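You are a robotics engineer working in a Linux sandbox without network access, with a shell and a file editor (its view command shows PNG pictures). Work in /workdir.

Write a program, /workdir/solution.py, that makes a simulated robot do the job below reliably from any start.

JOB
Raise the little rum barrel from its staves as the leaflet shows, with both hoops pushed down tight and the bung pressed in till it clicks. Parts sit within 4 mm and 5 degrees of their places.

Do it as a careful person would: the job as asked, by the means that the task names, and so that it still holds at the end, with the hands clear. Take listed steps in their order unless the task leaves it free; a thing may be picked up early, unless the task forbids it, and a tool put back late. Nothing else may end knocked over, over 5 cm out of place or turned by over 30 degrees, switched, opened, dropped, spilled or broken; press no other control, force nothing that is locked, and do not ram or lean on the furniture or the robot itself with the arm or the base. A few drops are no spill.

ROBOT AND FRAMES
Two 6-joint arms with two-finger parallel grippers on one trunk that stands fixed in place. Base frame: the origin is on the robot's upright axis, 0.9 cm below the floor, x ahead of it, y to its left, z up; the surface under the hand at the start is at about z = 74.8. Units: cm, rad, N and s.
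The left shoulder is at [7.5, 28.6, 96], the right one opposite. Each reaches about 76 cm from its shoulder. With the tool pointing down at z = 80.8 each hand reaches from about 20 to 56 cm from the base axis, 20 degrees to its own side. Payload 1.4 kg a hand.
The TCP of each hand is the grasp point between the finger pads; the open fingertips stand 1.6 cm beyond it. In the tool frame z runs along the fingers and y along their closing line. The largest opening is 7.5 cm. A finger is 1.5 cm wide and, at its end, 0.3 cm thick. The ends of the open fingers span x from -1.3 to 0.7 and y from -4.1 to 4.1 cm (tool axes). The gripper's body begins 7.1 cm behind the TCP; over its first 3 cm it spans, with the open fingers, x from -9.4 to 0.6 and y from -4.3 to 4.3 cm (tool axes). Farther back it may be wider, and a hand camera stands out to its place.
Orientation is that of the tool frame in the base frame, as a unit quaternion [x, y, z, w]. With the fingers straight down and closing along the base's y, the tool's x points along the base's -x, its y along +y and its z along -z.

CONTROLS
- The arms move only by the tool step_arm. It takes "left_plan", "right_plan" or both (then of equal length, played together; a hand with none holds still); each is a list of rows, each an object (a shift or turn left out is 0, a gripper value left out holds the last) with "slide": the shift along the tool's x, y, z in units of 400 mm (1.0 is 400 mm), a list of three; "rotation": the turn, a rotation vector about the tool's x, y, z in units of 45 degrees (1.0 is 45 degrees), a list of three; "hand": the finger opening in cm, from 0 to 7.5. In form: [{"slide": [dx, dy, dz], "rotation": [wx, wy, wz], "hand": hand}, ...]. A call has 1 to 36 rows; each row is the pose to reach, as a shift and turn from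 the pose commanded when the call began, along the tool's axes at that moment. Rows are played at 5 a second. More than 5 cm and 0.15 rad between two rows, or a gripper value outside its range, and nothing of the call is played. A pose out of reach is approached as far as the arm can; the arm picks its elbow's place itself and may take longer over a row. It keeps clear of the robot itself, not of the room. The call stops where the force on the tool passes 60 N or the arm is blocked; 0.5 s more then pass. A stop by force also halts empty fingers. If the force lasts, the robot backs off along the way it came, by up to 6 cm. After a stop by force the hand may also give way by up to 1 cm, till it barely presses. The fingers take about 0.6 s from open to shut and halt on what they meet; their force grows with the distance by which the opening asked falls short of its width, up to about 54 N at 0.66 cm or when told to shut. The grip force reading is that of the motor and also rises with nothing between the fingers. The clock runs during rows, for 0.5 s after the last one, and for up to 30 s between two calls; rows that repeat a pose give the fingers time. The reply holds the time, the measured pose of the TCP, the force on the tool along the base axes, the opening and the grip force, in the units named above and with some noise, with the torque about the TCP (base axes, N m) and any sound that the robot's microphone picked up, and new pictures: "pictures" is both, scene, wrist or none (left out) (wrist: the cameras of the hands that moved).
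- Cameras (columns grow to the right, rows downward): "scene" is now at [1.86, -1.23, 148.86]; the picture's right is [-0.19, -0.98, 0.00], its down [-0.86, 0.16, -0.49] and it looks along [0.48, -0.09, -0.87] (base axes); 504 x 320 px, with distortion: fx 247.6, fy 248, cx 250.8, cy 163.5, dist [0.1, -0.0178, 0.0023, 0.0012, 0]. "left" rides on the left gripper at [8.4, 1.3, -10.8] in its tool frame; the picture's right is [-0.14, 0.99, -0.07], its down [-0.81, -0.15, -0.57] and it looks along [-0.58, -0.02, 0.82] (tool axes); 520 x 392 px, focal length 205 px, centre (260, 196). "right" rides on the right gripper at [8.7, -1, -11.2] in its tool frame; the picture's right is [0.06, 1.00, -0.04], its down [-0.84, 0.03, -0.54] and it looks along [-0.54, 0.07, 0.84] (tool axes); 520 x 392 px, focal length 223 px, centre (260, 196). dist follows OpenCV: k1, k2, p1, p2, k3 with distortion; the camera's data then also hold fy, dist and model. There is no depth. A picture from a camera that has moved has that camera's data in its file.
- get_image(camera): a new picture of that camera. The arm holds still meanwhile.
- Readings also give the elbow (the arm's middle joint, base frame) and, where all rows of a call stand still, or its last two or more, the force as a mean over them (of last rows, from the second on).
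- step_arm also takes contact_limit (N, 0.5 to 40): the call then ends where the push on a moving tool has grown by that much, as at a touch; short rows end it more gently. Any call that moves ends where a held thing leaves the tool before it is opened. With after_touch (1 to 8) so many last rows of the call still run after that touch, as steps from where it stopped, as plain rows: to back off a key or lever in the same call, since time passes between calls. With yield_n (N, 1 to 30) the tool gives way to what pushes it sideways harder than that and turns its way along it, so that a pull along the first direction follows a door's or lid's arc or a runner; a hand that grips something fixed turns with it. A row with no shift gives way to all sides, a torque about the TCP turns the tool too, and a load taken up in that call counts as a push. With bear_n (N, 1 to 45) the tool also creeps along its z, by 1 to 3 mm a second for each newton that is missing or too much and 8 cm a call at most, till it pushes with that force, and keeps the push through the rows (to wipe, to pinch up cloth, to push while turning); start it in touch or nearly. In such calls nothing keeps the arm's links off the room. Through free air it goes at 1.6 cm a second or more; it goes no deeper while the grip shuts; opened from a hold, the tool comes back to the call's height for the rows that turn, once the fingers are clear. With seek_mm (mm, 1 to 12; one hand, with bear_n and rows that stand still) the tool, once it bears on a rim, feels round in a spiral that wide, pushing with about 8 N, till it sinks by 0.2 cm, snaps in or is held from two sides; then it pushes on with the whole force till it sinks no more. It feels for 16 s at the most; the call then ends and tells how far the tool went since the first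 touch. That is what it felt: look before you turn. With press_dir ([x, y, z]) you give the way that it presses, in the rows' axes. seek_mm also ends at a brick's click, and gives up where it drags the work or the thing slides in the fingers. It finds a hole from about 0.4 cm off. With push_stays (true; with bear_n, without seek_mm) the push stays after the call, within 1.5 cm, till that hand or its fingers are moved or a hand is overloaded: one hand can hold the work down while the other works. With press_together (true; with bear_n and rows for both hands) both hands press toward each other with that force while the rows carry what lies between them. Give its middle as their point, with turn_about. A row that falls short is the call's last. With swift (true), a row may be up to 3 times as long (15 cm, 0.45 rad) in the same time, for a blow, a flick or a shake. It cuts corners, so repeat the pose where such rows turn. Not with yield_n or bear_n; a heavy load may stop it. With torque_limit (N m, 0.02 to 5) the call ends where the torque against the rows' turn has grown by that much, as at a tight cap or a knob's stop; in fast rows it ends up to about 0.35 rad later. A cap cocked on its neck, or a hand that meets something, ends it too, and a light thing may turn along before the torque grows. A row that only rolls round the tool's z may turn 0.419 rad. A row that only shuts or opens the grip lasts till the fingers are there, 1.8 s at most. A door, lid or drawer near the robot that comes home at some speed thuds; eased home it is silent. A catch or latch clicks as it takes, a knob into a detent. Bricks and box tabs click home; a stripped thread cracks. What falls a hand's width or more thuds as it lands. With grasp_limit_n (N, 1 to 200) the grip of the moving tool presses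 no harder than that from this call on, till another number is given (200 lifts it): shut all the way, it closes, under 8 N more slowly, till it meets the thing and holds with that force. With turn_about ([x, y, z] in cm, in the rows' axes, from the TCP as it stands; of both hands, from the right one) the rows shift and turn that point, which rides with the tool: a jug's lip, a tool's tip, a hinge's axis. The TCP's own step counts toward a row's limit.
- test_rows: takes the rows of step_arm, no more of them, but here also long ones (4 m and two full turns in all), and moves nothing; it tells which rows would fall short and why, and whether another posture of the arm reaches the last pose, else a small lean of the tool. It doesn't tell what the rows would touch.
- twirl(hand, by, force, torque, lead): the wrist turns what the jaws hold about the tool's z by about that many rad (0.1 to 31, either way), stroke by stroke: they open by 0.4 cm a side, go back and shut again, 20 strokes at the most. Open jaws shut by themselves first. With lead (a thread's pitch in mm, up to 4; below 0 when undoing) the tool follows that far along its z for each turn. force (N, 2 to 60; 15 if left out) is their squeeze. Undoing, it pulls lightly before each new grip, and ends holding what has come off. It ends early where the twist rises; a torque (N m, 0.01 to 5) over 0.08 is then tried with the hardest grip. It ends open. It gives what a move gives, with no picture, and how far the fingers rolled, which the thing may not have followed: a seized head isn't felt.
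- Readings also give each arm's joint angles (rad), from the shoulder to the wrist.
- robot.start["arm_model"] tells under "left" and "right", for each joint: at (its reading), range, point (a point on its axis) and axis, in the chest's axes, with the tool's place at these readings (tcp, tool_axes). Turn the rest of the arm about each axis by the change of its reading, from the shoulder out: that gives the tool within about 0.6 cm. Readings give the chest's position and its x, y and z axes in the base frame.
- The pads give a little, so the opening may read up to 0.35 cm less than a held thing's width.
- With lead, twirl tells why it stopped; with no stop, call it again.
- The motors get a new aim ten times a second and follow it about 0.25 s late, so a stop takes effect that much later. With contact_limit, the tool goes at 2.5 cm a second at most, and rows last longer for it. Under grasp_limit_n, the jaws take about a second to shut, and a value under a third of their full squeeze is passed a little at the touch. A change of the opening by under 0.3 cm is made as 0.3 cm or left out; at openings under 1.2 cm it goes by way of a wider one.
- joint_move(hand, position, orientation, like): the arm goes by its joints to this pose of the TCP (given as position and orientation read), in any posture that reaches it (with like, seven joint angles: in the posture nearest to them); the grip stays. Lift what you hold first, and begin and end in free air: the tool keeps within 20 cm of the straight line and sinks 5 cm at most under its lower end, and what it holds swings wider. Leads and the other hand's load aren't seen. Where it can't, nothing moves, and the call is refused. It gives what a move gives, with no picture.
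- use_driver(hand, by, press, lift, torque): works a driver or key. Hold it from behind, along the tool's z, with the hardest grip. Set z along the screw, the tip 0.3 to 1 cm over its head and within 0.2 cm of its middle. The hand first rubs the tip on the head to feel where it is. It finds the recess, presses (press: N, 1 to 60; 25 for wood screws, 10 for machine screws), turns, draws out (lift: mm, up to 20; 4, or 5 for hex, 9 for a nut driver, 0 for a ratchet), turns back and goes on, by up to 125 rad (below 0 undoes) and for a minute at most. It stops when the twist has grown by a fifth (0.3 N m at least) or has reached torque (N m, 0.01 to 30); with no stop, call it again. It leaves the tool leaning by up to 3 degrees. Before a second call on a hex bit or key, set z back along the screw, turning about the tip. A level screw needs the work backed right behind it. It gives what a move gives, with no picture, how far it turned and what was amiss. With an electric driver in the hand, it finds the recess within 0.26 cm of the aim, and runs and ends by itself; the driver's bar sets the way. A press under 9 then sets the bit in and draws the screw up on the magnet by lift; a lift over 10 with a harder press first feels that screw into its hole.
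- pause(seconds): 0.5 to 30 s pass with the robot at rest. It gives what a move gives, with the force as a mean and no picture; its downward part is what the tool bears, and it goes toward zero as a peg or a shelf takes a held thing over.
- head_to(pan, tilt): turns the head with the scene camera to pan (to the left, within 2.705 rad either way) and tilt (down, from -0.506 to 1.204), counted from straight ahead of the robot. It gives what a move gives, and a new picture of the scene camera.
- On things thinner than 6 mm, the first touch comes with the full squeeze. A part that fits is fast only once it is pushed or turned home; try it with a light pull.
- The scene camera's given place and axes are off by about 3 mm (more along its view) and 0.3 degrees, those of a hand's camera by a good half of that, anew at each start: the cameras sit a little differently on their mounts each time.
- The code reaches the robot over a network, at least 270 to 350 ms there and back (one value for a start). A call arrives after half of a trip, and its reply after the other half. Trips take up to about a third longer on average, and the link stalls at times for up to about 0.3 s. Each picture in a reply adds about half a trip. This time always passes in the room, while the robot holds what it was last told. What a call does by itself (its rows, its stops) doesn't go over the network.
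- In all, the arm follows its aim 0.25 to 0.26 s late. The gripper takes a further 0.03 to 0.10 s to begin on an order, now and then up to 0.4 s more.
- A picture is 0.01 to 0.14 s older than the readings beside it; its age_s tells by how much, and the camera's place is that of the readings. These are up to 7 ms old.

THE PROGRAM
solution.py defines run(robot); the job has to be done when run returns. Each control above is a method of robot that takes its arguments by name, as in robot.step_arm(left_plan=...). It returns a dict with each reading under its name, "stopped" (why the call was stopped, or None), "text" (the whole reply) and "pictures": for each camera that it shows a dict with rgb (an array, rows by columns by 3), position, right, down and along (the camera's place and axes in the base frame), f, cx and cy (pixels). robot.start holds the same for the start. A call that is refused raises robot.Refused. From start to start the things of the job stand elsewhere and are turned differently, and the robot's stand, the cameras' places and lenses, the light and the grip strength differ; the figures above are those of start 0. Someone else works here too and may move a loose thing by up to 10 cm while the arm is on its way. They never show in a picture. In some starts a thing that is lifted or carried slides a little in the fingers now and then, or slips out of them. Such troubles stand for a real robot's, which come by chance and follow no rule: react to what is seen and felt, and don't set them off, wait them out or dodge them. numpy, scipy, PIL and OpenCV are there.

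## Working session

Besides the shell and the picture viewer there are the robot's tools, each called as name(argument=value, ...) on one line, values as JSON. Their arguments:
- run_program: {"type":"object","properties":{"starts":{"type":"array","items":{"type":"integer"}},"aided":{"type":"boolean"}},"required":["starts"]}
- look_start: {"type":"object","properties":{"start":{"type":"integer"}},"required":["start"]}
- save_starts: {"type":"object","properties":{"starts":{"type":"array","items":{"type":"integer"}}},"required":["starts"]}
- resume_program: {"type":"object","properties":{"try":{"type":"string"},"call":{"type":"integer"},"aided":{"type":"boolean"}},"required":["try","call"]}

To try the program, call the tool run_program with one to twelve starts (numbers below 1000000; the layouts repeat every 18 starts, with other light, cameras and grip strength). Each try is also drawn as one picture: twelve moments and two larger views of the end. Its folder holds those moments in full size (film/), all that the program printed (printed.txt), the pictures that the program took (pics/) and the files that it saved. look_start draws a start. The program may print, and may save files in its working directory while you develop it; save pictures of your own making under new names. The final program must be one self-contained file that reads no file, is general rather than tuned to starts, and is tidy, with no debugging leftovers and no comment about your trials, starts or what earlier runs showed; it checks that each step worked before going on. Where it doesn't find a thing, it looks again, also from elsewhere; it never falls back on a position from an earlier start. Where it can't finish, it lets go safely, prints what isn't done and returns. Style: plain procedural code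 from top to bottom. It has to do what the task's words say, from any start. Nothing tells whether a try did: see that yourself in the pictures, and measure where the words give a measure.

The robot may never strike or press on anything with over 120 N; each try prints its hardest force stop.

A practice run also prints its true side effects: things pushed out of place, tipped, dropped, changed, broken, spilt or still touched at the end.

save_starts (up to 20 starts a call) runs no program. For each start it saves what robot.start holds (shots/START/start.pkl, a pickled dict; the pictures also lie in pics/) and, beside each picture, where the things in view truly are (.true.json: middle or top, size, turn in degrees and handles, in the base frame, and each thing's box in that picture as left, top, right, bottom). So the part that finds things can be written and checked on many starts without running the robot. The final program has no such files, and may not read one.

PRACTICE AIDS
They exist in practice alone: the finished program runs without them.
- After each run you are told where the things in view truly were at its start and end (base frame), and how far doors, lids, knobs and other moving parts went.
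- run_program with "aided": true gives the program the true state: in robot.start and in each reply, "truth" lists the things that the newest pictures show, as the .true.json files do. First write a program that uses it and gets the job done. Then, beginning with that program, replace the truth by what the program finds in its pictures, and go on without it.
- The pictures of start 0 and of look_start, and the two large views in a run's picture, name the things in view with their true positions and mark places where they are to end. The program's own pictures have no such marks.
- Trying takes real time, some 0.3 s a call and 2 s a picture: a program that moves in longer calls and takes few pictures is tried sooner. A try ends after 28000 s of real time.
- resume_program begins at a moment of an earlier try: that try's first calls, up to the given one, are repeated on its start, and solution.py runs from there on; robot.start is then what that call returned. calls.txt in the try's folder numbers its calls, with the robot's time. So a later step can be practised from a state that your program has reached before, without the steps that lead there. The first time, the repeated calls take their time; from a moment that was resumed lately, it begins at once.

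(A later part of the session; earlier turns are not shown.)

```bash
cd /workdir && cat src/1_geometry.py src/2_shapes.py src/3_calibration.py src/4_vision.py
```

```text
"""Raises the table barrel: foot, tap stave, oak staves, wide hoop, head, small hoop, bung.

Lengths are in cm and angles in rad. A pose is a 4x4 matrix in the base frame.
"""
import os

os.environ.setdefault("OPENBLAS_NUM_THREADS", "1")

import cv2
import numpy as np
from scipy.spatial import cKDTree
from scipy.spatial.transform import Rotation

HANDS = ("left", "right")
OTHER = {"left": "right", "right": "left"}
SIDE = {"left": -1.0, "right": 1.0}
EX, EY, EZ = np.eye(3)
EIGHTH = np.pi / 4


# ---------------------------------------------------------------- poses

def pose(turn=np.eye(3), place=(0.0, 0.0, 0.0)):
    turn, place = np.asarray(turn), np.asarray(place)
    T = np.zeros(np.broadcast_shapes(turn.shape[:-2], place.shape[:-1]) + (4, 4))
    T[..., :3, :3] = turn
    T[..., :3, 3] = place
    T[..., 3, 3] = 1
    return T


def shift(x=0.0, y=0.0, z=0.0):
    return pose(place=np.stack(np.broadcast_arrays(x, y, z), -1))


def spin(axis, angle=1.0):
    vector = np.asarray(angle, float)[..., None] * axis
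    return pose(Rotation.from_rotvec(vector.reshape(-1, 3)).as_matrix().reshape(vector.shape + (3,)))


def inverse(T):
    turn = np.swapaxes(T[..., :3, :3], -1, -2)
    return pose(turn, -(turn @ T[..., :3, 3:])[..., 0])


def apply(T, points):
    return np.asarray(points) @ np.swapaxes(T[..., :3, :3], -1, -2) + (T[:3, 3] if T.ndim == 2 else T[..., None, :3, 3])


def difference(A, B):
    """The turn and the shift, along the base axes, that lead from pose B to pose A."""
    return np.r_[Rotation.from_matrix(A[:3, :3] @ B[:3, :3].T).as_rotvec(), A[:3, 3] - B[:3, 3]]


def nudged(T, change):
    return pose(cv2.Rodrigues(np.array(change[:3], float))[0] @ T[:3, :3], T[:3, 3] + change[3:])


def norm(vectors):
    return np.sqrt(np.einsum("...i,...i", vectors, vectors))


def unit(vectors):
    return vectors / np.maximum(norm(vectors), 1e-9)[..., None]


def dot(a, b):
    return np.einsum("...i,...i", a, b)


def grid(*values):
    return [axis.ravel() for axis in np.meshgrid(*values, indexing="ij")]


# ---------------------------------------------------------------- the arms' kinematics

JOINT_LOW = np.array([-1.3, -1.0, 0.45, -1.536, 0.2, -2.059])
JOINT_HIGH = np.array([1.9, 2.059, 2.8, 1.536, 2.94, 2.059])
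UPPER_ARM, FOREARM, ELBOW_BEND, WRIST_LINK = 26.4, 25.224, 0.2402, 7.4
TCP_FROM_WRIST = np.array([4.4, 0.0, 16.63])


def arm_root(hand):
    return np.array([6.0, -30.0 * SIDE[hand], 96.0])


def arm_frames(hand, q):
    """For joint angles (..., 6): the tool's pose, a point on each joint's axis, and these axes."""
    side = SIDE[hand]
    q = np.moveaxis(np.asarray(q, float), -1, 0)[..., None]
    out = np.cos(q[0]) * EX + side * np.sin(q[0]) * EY
    across = np.cos(q[0]) * EY - side * np.sin(q[0]) * EX

    def along(angle):
        return np.sin(angle) * out + np.cos(angle) * EZ

    root = arm_root(hand) + 0 * out
    shoulder = root + 2 * out
    elbow = shoulder + UPPER_ARM * along(q[1])
    knuckle = elbow + FOREARM * along(q[1] + q[2] - ELBOW_BEND)
    link, hinge = along(q[1] + q[2] + q[3]), along(q[1] + q[2] + q[3] + np.pi / 2)
    wrist = knuckle + WRIST_LINK * link
    z = np.sin(q[4]) * link + side * np.cos(q[4]) * across
    level = np.sin(q[4]) * across - side * np.cos(q[4]) * link
    x = np.cos(q[5]) * hinge + side * np.sin(q[5]) * level
    y = np.cos(q[5]) * level - side * np.sin(q[5]) * hinge
    turn = np.stack([x, y, z], -1)
    return (pose(turn, wrist + turn @ TCP_FROM_WRIST), np.stack([root, shoulder, elbow, knuckle, wrist, wrist], -2),
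            np.stack([side * EZ + 0 * out, across, across, across, side * hinge, side * z], -2))


def tool_pose(hand, q):
    return arm_frames(hand, q)[0]


def joints_for(hand, T):
    """Joint angles for tool poses. A pose out of reach gets angles outside the joints' ranges."""
    side = SIDE[hand]
    wrist = T[..., :3, 3] - T[..., :3, :3] @ TCP_FROM_WRIST - arm_root(hand)
    out = unit(wrist * [1, 1, 0])
    across = np.cross(EZ, out)
    x, z = T[..., :3, 0], T[..., :3, 2]
    pitch = np.arctan2(dot(z, out), z[..., 2]) % (2 * np.pi)
    far = dot(wrist, out) - 2 - WRIST_LINK * np.sin(pitch)
    high = wrist[..., 2] - WRIST_LINK * np.cos(pitch)
    stretch = (far ** 2 + high ** 2 - UPPER_ARM ** 2 - FOREARM ** 2) / (2 * UPPER_ARM * FOREARM)
    bend = np.arccos(np.clip(stretch, -1, 1))
    lift = np.arctan2(far, high) - np.arctan2(FOREARM * np.sin(bend), UPPER_ARM + FOREARM * np.cos(bend))
    hinge = np.cos(pitch)[..., None] * out - np.sin(pitch)[..., None] * EZ
    return np.stack([side * np.arctan2(out[..., 1], out[..., 0]), lift, bend + ELBOW_BEND,
                     pitch - lift - bend - ELBOW_BEND, np.arccos(np.clip(side * dot(z, across), -1, 1)),
                     side * np.arctan2(dot(x, np.cross(z, hinge)), dot(x, hinge))], -1)


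def joint_room(q):
    return np.minimum(q - JOINT_LOW, JOINT_HIGH - q).min(-1)


def jacobian(hand, q, point):
    _, points, axes = arm_frames(hand, q)
    return np.r_[axes.T, np.cross(axes, point - points).T]


# ---------------------------------------------------------------- shapes of the parts and of the robot

TABLE, OAK, CHAR, STEEL, WALNUT, PINE, BRASS, ROBOT, UNKNOWN = range(9)


def loft(rings, paint):
    """Quads that join each ring of points to the next, and the paint of each quad."""
    low, high = np.asarray(rings[:-1], float), np.asarray(rings[1:], float)
    quads = np.stack([low, np.roll(low, -1, 1), np.roll(high, -1, 1), high], 2)
    paint = np.asarray(paint)
    return quads.reshape(-1, 4, 3), np.broadcast_to(paint[:, None] if paint.ndim == 1 else paint, quads.shape[:2]).ravel()


def capped(rings):
    rings = np.asarray(rings, float)
    return np.concatenate([0 * rings[:1] + rings[0].mean(0), rings, 0 * rings[:1] + rings[-1].mean(0)])


def lathe(profile, paint, sides=32):
    """A turned body from its (radius, height) outline; with eight sides the radius is that of the flats."""
    angle = (np.arange(sides) + 0.5) * 2 * np.pi / sides
    grow = 1 / np.cos(np.pi / sides) ** (1 if sides == 8 else 0.75)
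    return loft([np.c_[grow * r * np.cos(angle), grow * r * np.sin(angle), z + 0 * angle] for r, z in profile], paint)


def rectangle(x0, x1, y0, y1, z):
    return [(x1, y0, z), (x1, y1, z), (x0, y1, z), (x0, y0, z)]


def block(width, length, height):
    rings = [rectangle(-width / 2, width / 2, -length / 2, length / 2, z) for z in (-height / 2, height / 2)]
    return [loft(capped(rings), [CHAR, PINE, PINE])]


def solid(parts):
    quads, paint = (np.concatenate(column) for column in zip(*parts))
    normal = np.cross(quads[:, 2] - quads[:, 0], quads[:, 3] - quads[:, 1])
    real = norm(normal) > 1e-7
    return {"quads": quads[real], "paint": paint[real], "normal": unit(normal[real]), "area": norm(normal[real]) / 2,
            "radius": norm(quads).max()}


FINGER_SECTIONS = np.array([[-6.4, -6.0, 0.9, 2.4], [-4.6, -4.7, 0.8, 2.15], [-1.3, -2.6, 0.7, 0.7],
                            [0.0, -1.75, 0.7, 0.45], [1.6, -0.6, 0.55, 0.2]])   # z, back x, front x, thickness
FINGERTIP = 1.6


def gripper_shape(opening):
    """The gripper, a little oversize, as it hides things in pictures."""
    half, slack = opening / 2, 0.3
    wide = max(half + 2.4, 4.4) + slack
    parts = [loft(capped([rectangle(-7.7, -1.1, -3.3, 3.3, z) for z in (-21, -9)]), ROBOT),
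             loft(capped([rectangle(-9.7, 0.9, -4.7, 4.7, z) for z in (-10.3, -7)]), ROBOT),
             loft(capped([rectangle(-9.7, 1.2, -wide, wide, z) for z in (-7.7, -6)]), ROBOT)]
    for side in (-1, 1):
        rings = [rectangle(back - slack, front + slack, *sorted([side * (half - slack), side * (half + thick + slack)]),
                           z + slack * (z > 1)) for z, back, front, thick in FINGER_SECTIONS]
        parts.append(loft(capped(rings), ROBOT))
    return solid(parts)


def finger_balls():
    balls = []
    for z, count in ((1.45, 3), (0.9, 3), (0.3, 4), (-0.4, 4), (-1.2, 4), (-2.1, 4), (-3.2, 3), (-4.4, 3), (-5.8, 3)):
        back, front, thick = (np.interp(z, FINGER_SECTIONS[:, 0], column) for column in FINGER_SECTIONS.T[1:])
        radius = max(thick / 2, 0.15)
        balls += [(x, radius, z, radius) for x in np.linspace(back + radius, front - radius, count)]
    return np.array(balls + [(-8.2, 1.2, -6.9, 1.2)])


FINGER_BALLS = finger_balls()
PALM_BALLS = np.array([(x, y, -8.3, 2.0) for x in (-7.7, -4.4, -1.1) for y in (-2.9, 0, 2.9)]
                      + [(-4.4, 0, -12, 3.2), (-4.4, 0, -16.6, 3.6), (2.5, 0, -10.6, 1.2), (5.2, 0, -11.3, 1.2),
                         (9.0, 0, -12.0, 3.0)])


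def arm_balls(hand, q, opening):
    """Centres (..., n, 3) and radii of balls that cover the arm; those of the fingers come first."""
    T, points, axes = arm_frames(hand, q)
    finger = FINGER_BALLS + [0, opening / 2, 0, 0]
    tool = np.concatenate([finger, finger * [1, -1, 1, 1], PALM_BALLS])
    shoulder, elbow, knuckle, wrist = (points[..., k, :] for k in (1, 2, 3, 4))
    ahead = -SIDE[hand] * axes[..., 4, :]
    links = [(wrist + 6.5 * ahead, 4.2), ((wrist + knuckle) / 2 + 4 * ahead, 4.0), (knuckle, 4.8), (elbow, 6.5)]
    links += [(elbow + share * (knuckle - elbow), 4.5) for share in (0.2, 0.4, 0.6, 0.8)]
    links += [(shoulder + share * (elbow - shoulder), 4.0) for share in (0.55, 0.75)]
    return (np.concatenate([apply(T, tool[:, :3]), np.stack([centre for centre, _ in links], -2)], -2),
            np.r_[tool[:, 3], [radius for _, radius in links]])


# ---------------------------------------------------------------- where the arms truly are

LAG = np.array([3.5, 12, 9, 8, 8, 7]) / 1000      # how far friction keeps each joint short of its command
PLAY = np.array([2.0, 3, 3, 3, 3, 4]) / 1000      # spread of each joint about the arm's error model
# Spread of the error model's terms: per joint an offset, a gain, sag, backlash under gravity and backlash by the
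# way it last moved; then the turn and shift of the camera on its bracket.
ERROR_SPREAD = np.r_[0.02, 0.02, 0.02, 0.05, 0.05, 0.05, [0.005] * 6, [0.008] * 6, [0.003] * 6,
                     0.003, [0.0005] * 5, [0.004] * 3, [0.15] * 3]


def read_pose(reply, hand):
    return pose(Rotation.from_quat(reply[hand + "_orientation"]).as_matrix(), reply[hand + "_position"])


def read_camera(picture):
    left, _, right = np.linalg.svd(np.c_[picture["right"], picture["down"], picture["along"]])
    return pose(left @ right, picture["position"])


def new_world(robot):
    w = {"robot": robot, "things": [], "table": None, "size": 1.0, "arms": {}, "dice": np.random.default_rng(0)}
    for hand in HANDS:
        T = read_pose(robot.start, hand)
        w["arms"][hand] = {"command": T, "adrift": True, "read": joints_for(hand, T), "way": np.zeros(6),
                           "mount": inverse(T) @ read_camera(robot.start["pictures"][hand]),
                           "errors": np.zeros(len(ERROR_SPREAD)), "doubt": np.diag(ERROR_SPREAD ** 2),
                           "fix": (np.zeros(6), np.zeros(6)), "held": None}
    note_readings(w, robot.start)
    return w


def note_readings(w, reply):
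    w["reply"] = reply
    for hand, arm in w["arms"].items():
        q = joints_for(hand, read_pose(reply, hand))
        if hand in (reply.get("pictures") or {}):
            q = joints_for(hand, read_camera(reply["pictures"][hand]) @ inverse(arm["mount"]))
        arm["way"] = np.clip(arm["way"] + (q - arm["read"]) / 0.003, -1, 1)
        arm["read"], arm["opening"] = q, max(reply[hand + "_opening"], 0.0)


def error_terms(hand, q, way):
    """The matrix that gives the joints' errors in this posture from the terms of the error model."""
    T, points, axes = arm_frames(hand, q)
    weights = [(1, 15.0, (points[1] + points[2]) / 2), (2, 10.0, (points[2] + points[3]) / 2),
               (3, 4.5, (points[3] + points[4]) / 2 - 2 * SIDE[hand] * axes[4]),
               (4, 4.0, points[4] + 2 * T[:3, 2]), (5, 6.0, apply(T, [-3.5, 0, -9]))]
    torque = sum((np.arange(6) <= link) * dot(np.cross(centre - points, -weight * EZ), axes)
                 for link, weight, centre in weights) / 100
    return np.hstack([np.eye(6), np.diag(q - [0.4, 0.4, 1.4, 1.0, 1.57, 0]), np.diag(torque / [1, 6, 4, 1.5, 1.5, 1]),
                      np.diag(np.tanh(torque / 0.05)), np.diag(way), np.zeros((6, 6))])


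def joint_errors(w, hand, q, way=None):
    """What has to be added to the joint readings q: the error model, and near the last look what that showed."""
    arm = w["arms"][hand]
    where, extra = arm["fix"]
    terms = error_terms(hand, q, arm["way"] if way is None else way)
    return terms @ arm["errors"] + extra * np.exp(-dot(q - where, q - where) / 0.6 ** 2)


def joints(w, hand):
    return w["arms"][hand]["read"] + joint_errors(w, hand, w["arms"][hand]["read"])


def tool(w, hand):
    return tool_pose(hand, joints(w, hand))


def mount(w, hand):
    return nudged(w["arms"][hand]["mount"], w["arms"][hand]["errors"][-6:])


def camera_slopes(w, view):
    """How a view's camera pose changes with the arm's error terms, and with its joints."""
    hand = view["hand"]
    T = view["T"] @ inverse(mount(w, hand))
    by_joints = jacobian(hand, joints_for(hand, T), view["T"][:3, 3])
    by_errors = by_joints @ view["terms"]
    by_errors[:, -6:] = np.kron(np.eye(2), T[:3, :3])
    return by_errors, by_joints


def matched_rays(views):
    """Spots that two views have in common: the two views' numbers and the ray in each."""
    sift = cv2.SIFT_create(1500, contrastThreshold=0.01, enable_precise_upscale=True)
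    spots = []
    for view in views:
        keys, marks = sift.detectAndCompute(cv2.cvtColor(view["rgb"], cv2.COLOR_RGB2GRAY),
                                            cv2.erode(view["open"], np.ones((9, 9))))
        spots.append((rays(view, np.array([key.pt for key in keys])), np.sqrt(marks / marks.sum(1, keepdims=True))))
    found = []
    for i, (rays_i, marks_i) in enumerate(spots):
        for j, (rays_j, marks_j) in enumerate(spots[:i]):
            unlike = 2 - 2 * marks_i @ marks_j.T
            best = unlike.argmin(1)
            two = np.partition(unlike, 1, 1)
            sure = np.flatnonzero((two[:, 0] < 0.65 * two[:, 1]) & (unlike.argmin(0)[best] == np.arange(len(best))))
            if len(sure) < 10:
                continue
            a, b = rays_i[sure], rays_j[best[sure]]
            essential, agree = cv2.findEssentialMat(a[:, :2], b[:, :2], np.eye(3), cv2.USAC_MAGSAC, 0.99, 0.005)
            if essential is not None and agree.sum() >= 10:
                found += [(i, j, a[k], b[k]) for k in np.flatnonzero(agree)]
    return [np.array(column) for column in zip(*found)]


def ray_misfit(first, second, ray_a, ray_b):
    """For pairs of rays from cameras with these poses: by how many pixels they miss each other, and where."""
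    a, b = (first[:, :3, :3] @ ray_a[..., None])[..., 0], (second[:, :3, :3] @ ray_b[..., None])[..., 0]
    base = second[:, :3, 3] - first[:, :3, 3]
    plane_a, plane_b, both = np.cross(base, a), np.cross(base, b), np.cross(a, b)
    miss = 210 * dot(a, plane_b) / np.sqrt(dot(plane_a, plane_a) + dot(plane_b, plane_b) + 2)
    return miss, first[:, :3, 3] + a * (dot(plane_b, both) / (dot(both, both) + 1e-9))[:, None]


def calibrate(w, views):
    """Finds both arms' errors, the views' true poses and the table's height from what the views have in common."""
    first, second, ray_a, ray_b = matched_rays(views)
    count, terms = len(views), len(ERROR_SPREAD)
    spread = np.r_[ERROR_SPREAD, ERROR_SPREAD, np.tile(PLAY, count), 100.0]
    state, rows = np.zeros(len(spread)), np.arange(len(first))
    for blur in (12, 12, 8, 5, 3, 2, 1.5, 1, 1, 0.7, 0.7, 0.5, 0.5, 0.5, 0.5, 0.5):
        chain = np.zeros((6 * count + 1, len(state)))
        chain[-1, -1] = 1
        for k, view in enumerate(views):
            hand, own = view["hand"], slice(2 * terms + 6 * k, 2 * terms + 6 * k + 6)
            shared = slice(HANDS.index(hand) * terms, (HANDS.index(hand) + 1) * terms)
            w["arms"][hand]["errors"] = state[shared].copy()
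            view["T"] = tool_pose(hand, view["read"] + view["terms"] @ state[shared] + state[own]) @ mount(w, hand)
            chain[6 * k:6 * k + 6, shared], chain[6 * k:6 * k + 6, own] = camera_slopes(w, view)
        cameras = np.array([view["T"] for view in views])
        miss, spot = ray_misfit(cameras[first], cameras[second], ray_a, ray_b)
        slope = np.zeros((2, len(rows), 6 * count + 1))
        slope[1, :, -1] = -1
        for axis, step in enumerate(1e-5 * np.eye(6)):
            moved = np.array([nudged(camera, step) for camera in cameras])
            for which, pair in ((first, (moved[first], cameras[second])), (second, (cameras[first], moved[second]))):
                new_miss, new_spot = ray_misfit(*pair, ray_a, ray_b)
                slope[:, rows, 6 * which + axis] = 1e5 * np.array([new_miss - miss, new_spot[:, 2] - spot[:, 2]])
        weight = (blur / (blur ** 2 + miss ** 2)) ** 2
        wide = norm(cameras[first, :3, 3] - cameras[second, :3, 3]) > 10
        flat = wide & (abs(miss) < blur) & (abs(spot - [48, 0, 75]) < [28, 60, 4]).all(1)
        for k, view in enumerate(views):
            flat[first == k] &= sample(view["blue"], pixels(view, ray_a[first == k])) > 0.8
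        table = np.median(spot[flat, 2]) if flat.any() else np.nan
        rise = np.where(flat, spot[:, 2] - table, 0)
        level = flat * (blur <= 1) * (0.25 / (0.25 ** 2 + rise ** 2)) ** 2
        slope, weight = slope.reshape(2 * len(rows), -1), np.r_[weight, level]
        doubt = np.linalg.inv(chain.T @ (slope.T * weight @ slope) @ chain + np.diag(spread ** -2))
        state -= doubt @ (chain.T @ (slope.T @ (weight * np.r_[miss, rise])) + state / spread ** 2)
    for k, hand in enumerate(HANDS):
        w["arms"][hand]["doubt"] = 2 * doubt[k * terms:(k + 1) * terms, k * terms:(k + 1) * terms]
    w["table"] = table
    w["dbg"] = (len(rows), np.median(abs(miss)), flat.sum(), np.median(abs(rise[flat])), np.bincount(np.r_[first, second][np.tile(abs(miss) < .7, 2)]).min(), np.sqrt(np.mean((state / spread)[2*terms:-1] ** 2)))  # DEV
    return flat.sum() >= 10


# ---------------------------------------------------------------- pictures

def rays(view, spots):
    return np.concatenate([(spots - view["centre"]) / view["f"], np.ones(spots.shape[:-1] + (1,))], -1)


def pixels(view, points):
    """Where points, given in the camera's frame, lie in the picture."""
    return points[..., :2] / np.maximum(points[..., 2:], 0.01) * view["f"] + view["centre"]


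def sample(image, spots):
    """The image's values at these spots; zero outside it."""
    flat = np.clip(spots.reshape(-1, 2), -9, 9999).astype(np.float32)
    sheet = np.pad(flat, ((0, 256 - len(flat) % 256), (0, 0))).reshape(-1, 256, 2)
    values = cv2.remap(image, sheet, None, cv2.INTER_LINEAR).reshape((-1,) + image.shape[2:])
    return values[:len(flat)].reshape(spots.shape[:-1] + image.shape[2:])


def tones(rgb):
    """Lightness, redness and yellowness, as logarithms."""
    red, green, blue = np.moveaxis(np.log(rgb + np.float32(10)), -1, 0)
    return np.stack([(red + green + blue) / 3, red - green, green - blue], -1)


def new_view(w, hand, picture):
    arm = w["arms"][hand]
    view = {"hand": hand, "rgb": np.ascontiguousarray(picture["rgb"], np.uint8), "f": picture["f"],
            "centre": np.array([picture["cx"], picture["cy"]]) - 0.5, "T": tool(w, hand) @ mount(w, hand),
            "read": arm["read"], "terms": error_terms(hand, arm["read"], arm["way"])}
    view["open"] = np.ones(view["rgb"].shape[:2], np.uint8)
    for quad in apply(inverse(mount(w, hand)), gripper_shape(arm["opening"])["quads"]):
        outline = np.concatenate([quad + share * (np.roll(quad, 1, 0) - quad) for share in np.arange(0, 1, 0.1)])
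        outline = outline[outline[:, 2] > 0.5]
        if len(outline):
            cv2.fillConvexPoly(view["open"], cv2.convexHull(pixels(view, outline).astype(np.int32)), 0)
    view["smooth"] = cv2.GaussianBlur(view["rgb"].astype(np.float32), (0, 0), 0.6)
    tone = tones(view["smooth"])
    view["grey"] = np.median(tone[view["open"] == 0], 0)
    view["blue"] = cv2.blur((((tone - view["grey"]) @ [0, 1, 1]) < -0.15).astype(np.float32), (7, 7))
    return view
```

```bash
cd /workdir && cat dev/ld.py dev/t1.py dev/exp.py solution.py dev/mont.py
```

```text
import glob,pickle,sys,time,types
for _f in sorted(glob.glob('/workdir/src/*.py')): exec(compile(open(_f).read(),_f,'exec'))
np.set_printoptions(precision=2,suppress=True,linewidth=170)
def load(D):
    st,log=pickle.load(open(f'/workdir/runs/{D}/log.pkl','rb'))
    w=new_world(types.SimpleNamespace(start=st)); views=[]; th={}
    for l in log:
        note_readings(w,l['r'])
        if l['r'].get('pictures'):
            views.append(new_view(w,l['h'],l['r']['pictures'][l['h']]))
            for t in l['r']['truth']: th[t['name'],tuple(t['centre'])]=t
    return w,views,list(th.values())
SS=[0,1,2,5,8,9,11,12,13,14,16,17]
exec(open('/workdir/dev/ld.py').read())
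for s in SS:
    w,V,th=load(f'010_start{s}'); t=time.time(); calibrate(w,V)
    tz=[t['foot_top_z'][0] for t in th if t['name']=='barrel foot'][0]
    print(s,'%.1fs'%(time.time()-t),np.array(w['dbg']),'%.2f'%(w['table']-tz),[V[0]['f'],V[-1]['f']],V[0]['grey'],V[-1]['grey'])
print([t for t in th if t['name']=='leaflet'])
from kin import *
import pickle
OFF={'left':np.radians([1.21,-0.6,1.0,-0.4,1.36,1.38]),'right':np.radians([0,-.1,0,2.9,1.84,-3.92])}
LAG=np.array([3.5,12,9,8,8,7])/1000
S=dict(log=[],Q={},r=None,robot=None)
DOWN=np.diag([-1.,1,-1])
def init(robot):
    S['robot']=robot
    for h in ['left','right']:
        S['Q'][h]=np.array([-0.2,0.0,1.5,1.2,1.57,0])
        T=fk(h,S['Q'][h]); S['r']=robot.joint_move(hand=h,position=T[:3,3].tolist(),orientation=Ro.from_matrix(T[:3,:3]).as_quat().tolist())
        S['X'+h]=inv(readT(robot.start,h))@camT(robot.start['pictures'][h])
def goq(h,q,pic=True,hold=1,hand=None,**kw):
    Q=S['Q'];T0=fk(h,Q[h]); n=1
    while True:
        Ts=[fk(h,Q[h]+(q-Q[h])*k/n) for k in range(n+1)]
        if all(np.linalg.norm((inv(a)@b)[:3,3])<4 and np.linalg.norm(rvec((inv(a)@b)[:3,:3]))<0.14 for a,b in zip(Ts,Ts[1:])): break
        n+=1
    rows=[dict(slide=((inv(T0)@T)[:3,3]/40).tolist(),rotation=(rvec((inv(T0)@T)[:3,:3])/(np.pi/4)).tolist()) for T in Ts[1:]+[Ts[-1]]*hold]
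    if hand is not None: rows[0]['hand']=hand
    r=S['robot'].step_arm(**{h+'_plan':rows},pictures='wrist' if pic else 'none',**kw)
    S['log'].append(dict(h=h,q=q.copy(),q0=Q[h],r=r)); Q[h]=q.copy(); S['r']=r
    if r['stopped']: print(r['stopped'])
    return r
def go(h,T,**kw):
    q=ik(h,T)-OFF[h]; d=q-ik(h,readT(S['r'],h))
    return goq(h,q+LAG*np.clip(d/.003,-1,1),**kw)
def now(h): return fk(h,ik(h,readT(S['r'],h))+OFF[h])
PTS=np.array([[0,4,2,1],[0,-4,2,1],[-9,4,-7,1],[-9,-4,-7,1],[11,0,-10,1]]).T
def view(h,tg,dirn,dist,zmin,rng=np.random.default_rng(0),clear=None):
    best=None;X=S['X'+h];dirn=np.array(dirn)/np.linalg.norm(dirn)
    for R in Ro.random(12000,random_state=1).as_matrix():
        ray=R@X[:3,:3]@[0,-rng.uniform(.1,.45),1];ray/=np.linalg.norm(ray)
        if ray@dirn<.9: continue
        for d in dist+np.arange(0,12.):
            T=pose(R,np.array(tg)-ray*d-R@X[:3,3])
            if (T@PTS)[2].min()<zmin or not ok(h,T,.12): continue
            if clear and not clear(T): continue
            c=d/15+np.arccos(ray@dirn)*3+.03*abs(ik(h,T)-S['Q'][h]).sum()
            if best is None or c<best[0]: best=(c,T)
            break
def hop(h,T,z=96):
    def up(T):
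        for d in np.arange(max(z-T[2,3],0),-1,-1):
            U=T.copy();U[2,3]+=max(d,0)
            if ok(h,U,.1): return U
        return T
    go(h,up(now(h)),pic=False,hold=0);go(h,up(T));return go(h,T)
def save(): pickle.dump((S['robot'].start,S['log']),open('log.pkl','wb'))
def show(h,tag):
    r=S['r'];print(tag,np.round(now(h)[:3,3],2),r[h+'_opening'],r[h+'_grasp_force'],r[h+'_wrist_force'],[l for l in r['text'].split('\n') if not l.startswith(('left','right','chest','head','clock'))])
import sys; sys.path.insert(0,'/workdir/dev')
from exp import *
SUR=[[0.89, -0.14, 1.63, 1.3, 1.6, 0.88], [-0.44, -0.21, 2.13, 1.01, 0.9, 1.86], [-0.42, -0.06, 1.89, 1.3, 1.41, -0.33],[0.9, 0.15, 1.86, 0.75, 2.32, -1.83], [0.64, 0.74, 0.84, 1.3, 1.79, -1.89], [0.05, 0.47, 1.28, 1.42, 1.98, -1.83], [-0.31, 0.28, 1.4, 1.13, 1.53, -1.88],[-0.47, -0.24, 1.88, 0.93, 1.57, -1.68]]
def run(robot):
    init(robot)
    for h in ['left','right']:
        for q in SUR:
            T=fk(h,np.array(q))
            r=robot.joint_move(hand=h,position=T[:3,3].tolist(),orientation=Ro.from_matrix(T[:3,:3]).as_quat().tolist())
            S['Q'][h]=np.array(q); goq(h,S['Q'][h],hold=0)
    save()
import sys,cv2,numpy as np
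out,cols,sc=sys.argv[1],int(sys.argv[2]),float(sys.argv[3])
ims=[]
for f in sys.argv[4:]:
    rot=f.endswith('@'); f=f.rstrip('@'); crop=None
    if ':' in f: f,crop=f.split(':'); crop=list(map(int,crop.split(',')))
    im=cv2.imread(f)
    if crop: im=im[crop[1]:crop[3],crop[0]:crop[2]]
    if rot: im=im[::-1,::-1]
    ims.append(cv2.resize(im,None,fx=sc,fy=sc,interpolation=cv2.INTER_CUBIC if sc>1 else cv2.INTER_AREA))
h=max(i.shape[0] for i in ims);w=max(i.shape[1] for i in ims)
M=np.zeros((h*((len(ims)+cols-1)//cols),w*cols,3),np.uint8)
for k,i in enumerate(ims): M[h*(k//cols):h*(k//cols)+i.shape[0],w*(k%cols):w*(k%cols)+i.shape[1]]=i
cv2.imwrite(out,M)
```

```bash
cd /workdir && ls runs/010_start0 runs/010_start0/pics | head -60; ls runs/007_start7/pics | grep png | tr '\n' ' '; ls runs/005_start0/pics | grep png | tr '\n' ' '; python3 dev/mont.py pics/m.png 4 0.8 $(ls runs/010_start0/pics/*.png | grep -v scene | tail -16)
```

```text
runs/010_start0:
calls.txt
film
film.png
log.pkl
pics
printed.txt
solution.py

runs/010_start0/pics:
000_left.json
000_left.png
000_right.json
000_right.png
000_scene.json
000_scene.png
004_left.json
004_left.png
007_left.json
007_left.png
009_left.json
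009_left.png
012_left.json
012_left.png
014_left.json
014_left.png
017_left.json
017_left.png
019_left.json
019_left.png
022_left.json
022_left.png
024_right.json
024_right.png
027_right.json
027_right.png
029_right.json
029_right.png
032_right.json
032_right.png
034_right.json
034_right.png
037_right.json
037_right.png
039_right.json
039_right.png
041_right.json
041_right.png
000_left.png 000_right.png 000_scene.png 004_right.png 006_right.png 008_right.png 010_right.png 012_right.png 014_right.png 016_right.png 018_right.png 020_right.png 022_right.png 024_right.png 026_right.png 028_right.png 030_right.png 032_right.png 034_right.png 036_right.png 038_right.png 040_right.png 042_right.png 044_right.png 046_right.png 048_right.png 050_right.png 052_right.png 054_right.png 056_right.png 058_right.png 060_right.png 062_right.png 064_left.png 066_left.png 068_left.png 070_left.png 072_left.png 074_left.png 076_left.png 078_left.png 080_left.png 081_left.png 084_left.png 085_left.png 087_left.png 089_left.png 091_left.png 092_left.png 000_left.png 000_right.png 000_scene.png 002_right.png 004_right.png 007_right.png 009_right.png 011_right.png 014_right.png 016_right.png 019_right.png 021_right.png 023_right.png 
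```

View /workdir/pics/m.png

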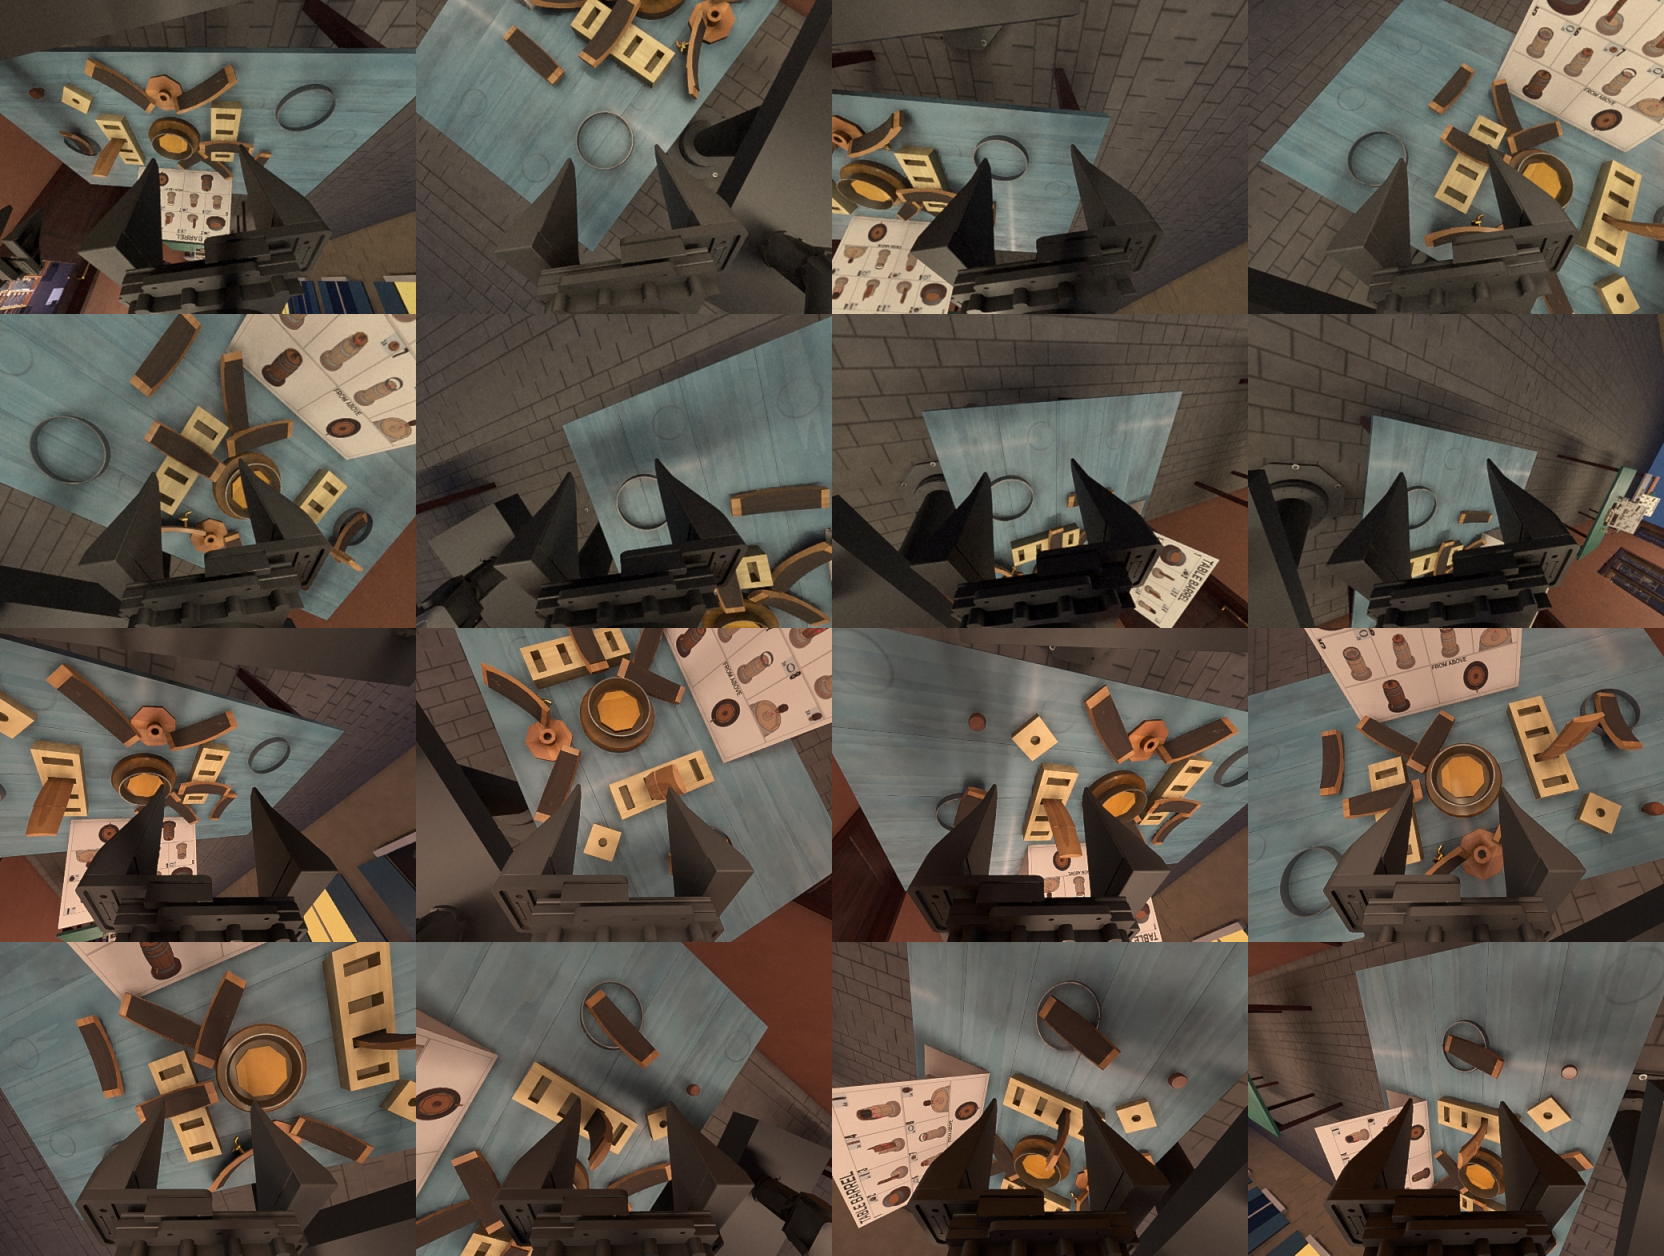

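View /workdir/start0/pics/000_scene.png

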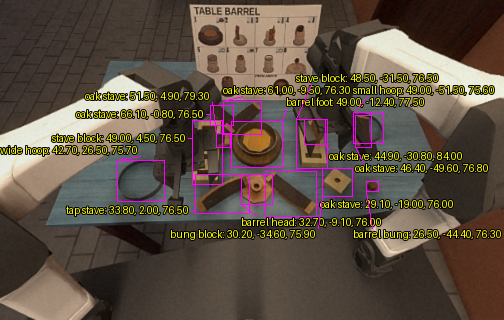

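```bash
cd /workdir && python3 dev/mont.py pics/m.png 7 0.45 $(ls runs/007_start7/pics/*.png | tail -n +4); cat dev/sfm.py | head -60
```

```text
import pickle,sys; from kin import *
import scipy.sparse as sp, scipy.sparse.linalg as spl
np.set_printoptions(precision=2,suppress=True,linewidth=170)
D=sys.argv[1]
st,log=pickle.load(open(D+'/log.pkl','rb'))
V=[dict(h=l['h'],pic=l['r']['pictures'][l['h']],T=readT(l['r'],l['h']),l=l) for l in log if l['r'].get('pictures')]
mask={}
for h in ['left','right']:
    A=np.array([v['pic']['rgb'].max(2) for v in V if v['h']==h]); m=(np.percentile(A,85,axis=0)<115); m[:150]=0
    mask[h]=(cv2.dilate(m.astype(np.uint8),np.ones((13,13)))==0).astype(np.uint8)
sift=cv2.SIFT_create(1200,contrastThreshold=0.012,enable_precise_upscale=True)
for v in V:
    p=v['pic'];k,d=sift.detectAndCompute(cv2.cvtColor(p['rgb'],cv2.COLOR_RGB2GRAY),mask[v['h']])
    v['x']=(np.array([a.pt for a in k])+0.5-[p['cx'],p['cy']])/p['f']; v['d']=np.sqrt(d/d.sum(1,keepdims=True)); v['C']=camT(p)
def tri(Cs,xs):
    A=np.zeros((3,3));b=np.zeros(3)
    for C,x in zip(Cs,xs):
        d=C[:3,:3]@[*x,1];d/=np.linalg.norm(d);M=np.eye(3)-np.outer(d,d);A+=M;b+=M@C[:3,3]
    return np.linalg.solve(A+1e-9*np.eye(3),b)
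M=[]
for i,a in enumerate(V):
    for j,b in enumerate(V[:i]):
        S=a['d']@b['d'].T; m=S.argmax(1); s2=np.partition(S,-2,1)[:,-2]; s1=S.max(1)
        g=np.where((2-2*s1<0.6*(2-2*s2))&(S.argmax(0)[m]==np.arange(len(m))))[0]
        if len(g)<10: continue
        da=np.c_[a['x'][g],np.ones(len(g))]@a['C'][:3,:3].T; db=np.c_[b['x'][m[g]],np.ones(len(g))]@b['C'][:3,:3].T
        pa=a['C'][:3,3]+da*((76-a['C'][2,3])/np.minimum(da[:,2],-1e-3))[:,None]; pb=b['C'][:3,3]+db*((76-b['C'][2,3])/np.minimum(db[:,2],-1e-3))[:,None]
        E,inl=cv2.findEssentialMat(a['x'][g],b['x'][m[g]],np.eye(3),cv2.USAC_MAGSAC,0.99,1/210)
        if E is None or inl.sum()<10: continue
        M+=[(i,k,j,m[k]) for k in g[inl[:,0]>0][:60]]
M=np.array(M);print(len(M))
I,J=M[:,0],M[:,2]; xa=np.array([[*V[i]['x'][k],1] for i,k in M[:,:2]]); xb=np.array([[*V[i]['x'][k],1] for i,k in M[:,2:]])
C=np.array([v['C'] for v in V]); C0=C.copy(); n=len(V)
def res(Ca,Cb):
    da=np.einsum('nij,nj->ni',Ca[I,:3,:3],xa); db=np.einsum('nij,nj->ni',Cb[J,:3,:3],xb); t=Cb[J,:3,3]-Ca[I,:3,3]
    na=np.cross(t,db);nb=np.cross(t,da)
    return 210*(da*na).sum(1)/np.sqrt((na**2).sum(1)+(nb**2).sum(1)+2)
def upd(C,d):
    C=C.copy(); C[:,:3,:3]=Ro.from_rotvec(d[:,:3]).as_matrix()@C[:,:3,:3]; C[:,:3,3]+=d[:,3:]; return C
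for sig in [10,10,5,5,3,3,2,2,1,1,1,.5,.5,.5,.3,.3,.3,.3,.3,.3]:
    r=res(C,C); Jm=sp.lil_matrix((1,1)); rows=[];cols=[];vals=[]
    for k in range(6):
        d=np.zeros((n,6));d[:,k]=1e-5;Cd=upd(C,d)
        rows+=[np.arange(len(r))]*2;cols+=[I*6+k,J*6+k];vals+=[(res(Cd,C)-r)/1e-5,(res(C,Cd)-r)/1e-5]
    Jm=sp.csr_matrix((np.concatenate(vals),(np.concatenate(rows),np.concatenate(cols))),shape=(len(r),6*n))
    w=1/(1+(r/sig)**2)**2/sig**2
    e=np.c_[Ro.from_matrix(C[:,:3,:3]@C0[:,:3,:3].transpose(0,2,1)).as_rotvec(),C[:,:3,3]-C0[:,:3,3]].ravel(); P=np.tile([1/.1**2]*3+[1/1.**2]*3,n)
    H=(Jm.T@sp.diags(w)@Jm).toarray()+np.diag(P)
    C=upd(C,-np.linalg.solve(H,Jm.T@(w*r)+P*e).reshape(n,6))
print(np.percentile(abs(r),[25,50,75,90]))
cnt=np.bincount(np.r_[I[abs(r)<.6],J[abs(r)<.6]],minlength=n)
for i in list(range(0,12))+list(range(50,62))+list(range(95,n,4)):
    v=V[i]; Tt=C[i]@inv(C0[i])@v['T']
    print(i,v['h'][0],cnt[i],'rot(base)',np.degrees(rvec(Tt[:3,:3]@v['T'][:3,:3].T)),'tool',np.degrees(rvec((inv(v['T'])@Tt)[:3,:3])),'tcp',Tt[:3,3]-v['T'][:3,3])
pickle.dump((C,cnt),open(D+'/sfm.pkl','wb'))
pickle.dump((C,cnt,I,J,xa,xb,r,H-np.diag(P)),open(D+'/sfm.pkl','wb'))
```

View /workdir/pics/m.png

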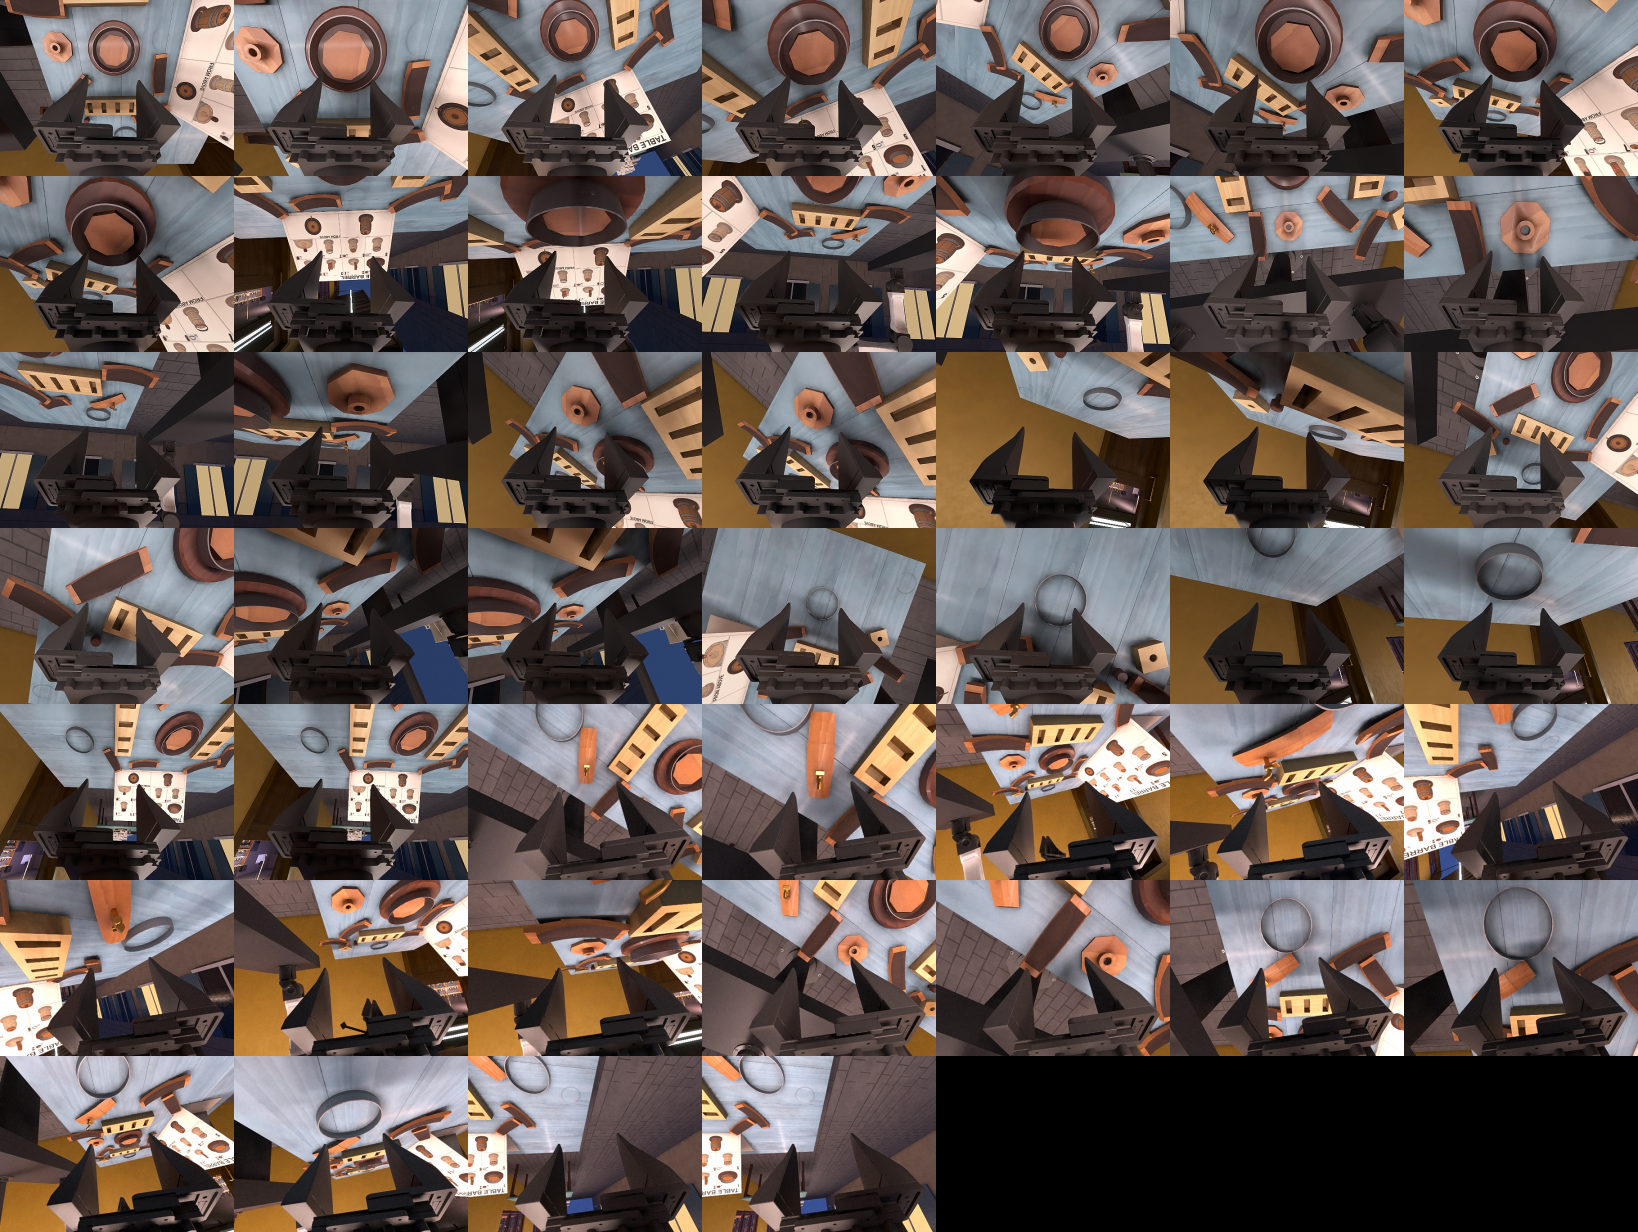

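```bash
cd /workdir && P=runs/007_start7/pics; python3 dev/mont.py pics/m.png 2 2.7 $P/070_left.png:120,0,420,150@ $P/078_left.png:110,50,410,200@ $P/034_right.png:130,10,430,160@ $P/022_right.png:110,10,410,160@ $P/050_right.png:120,40,420,190@ $P/046_right.png:60,30,360,180@ $P/026_right.png:110,10,410,160@ $P/042_right.png:100,30,400,180@
```

```text
(no output)
```

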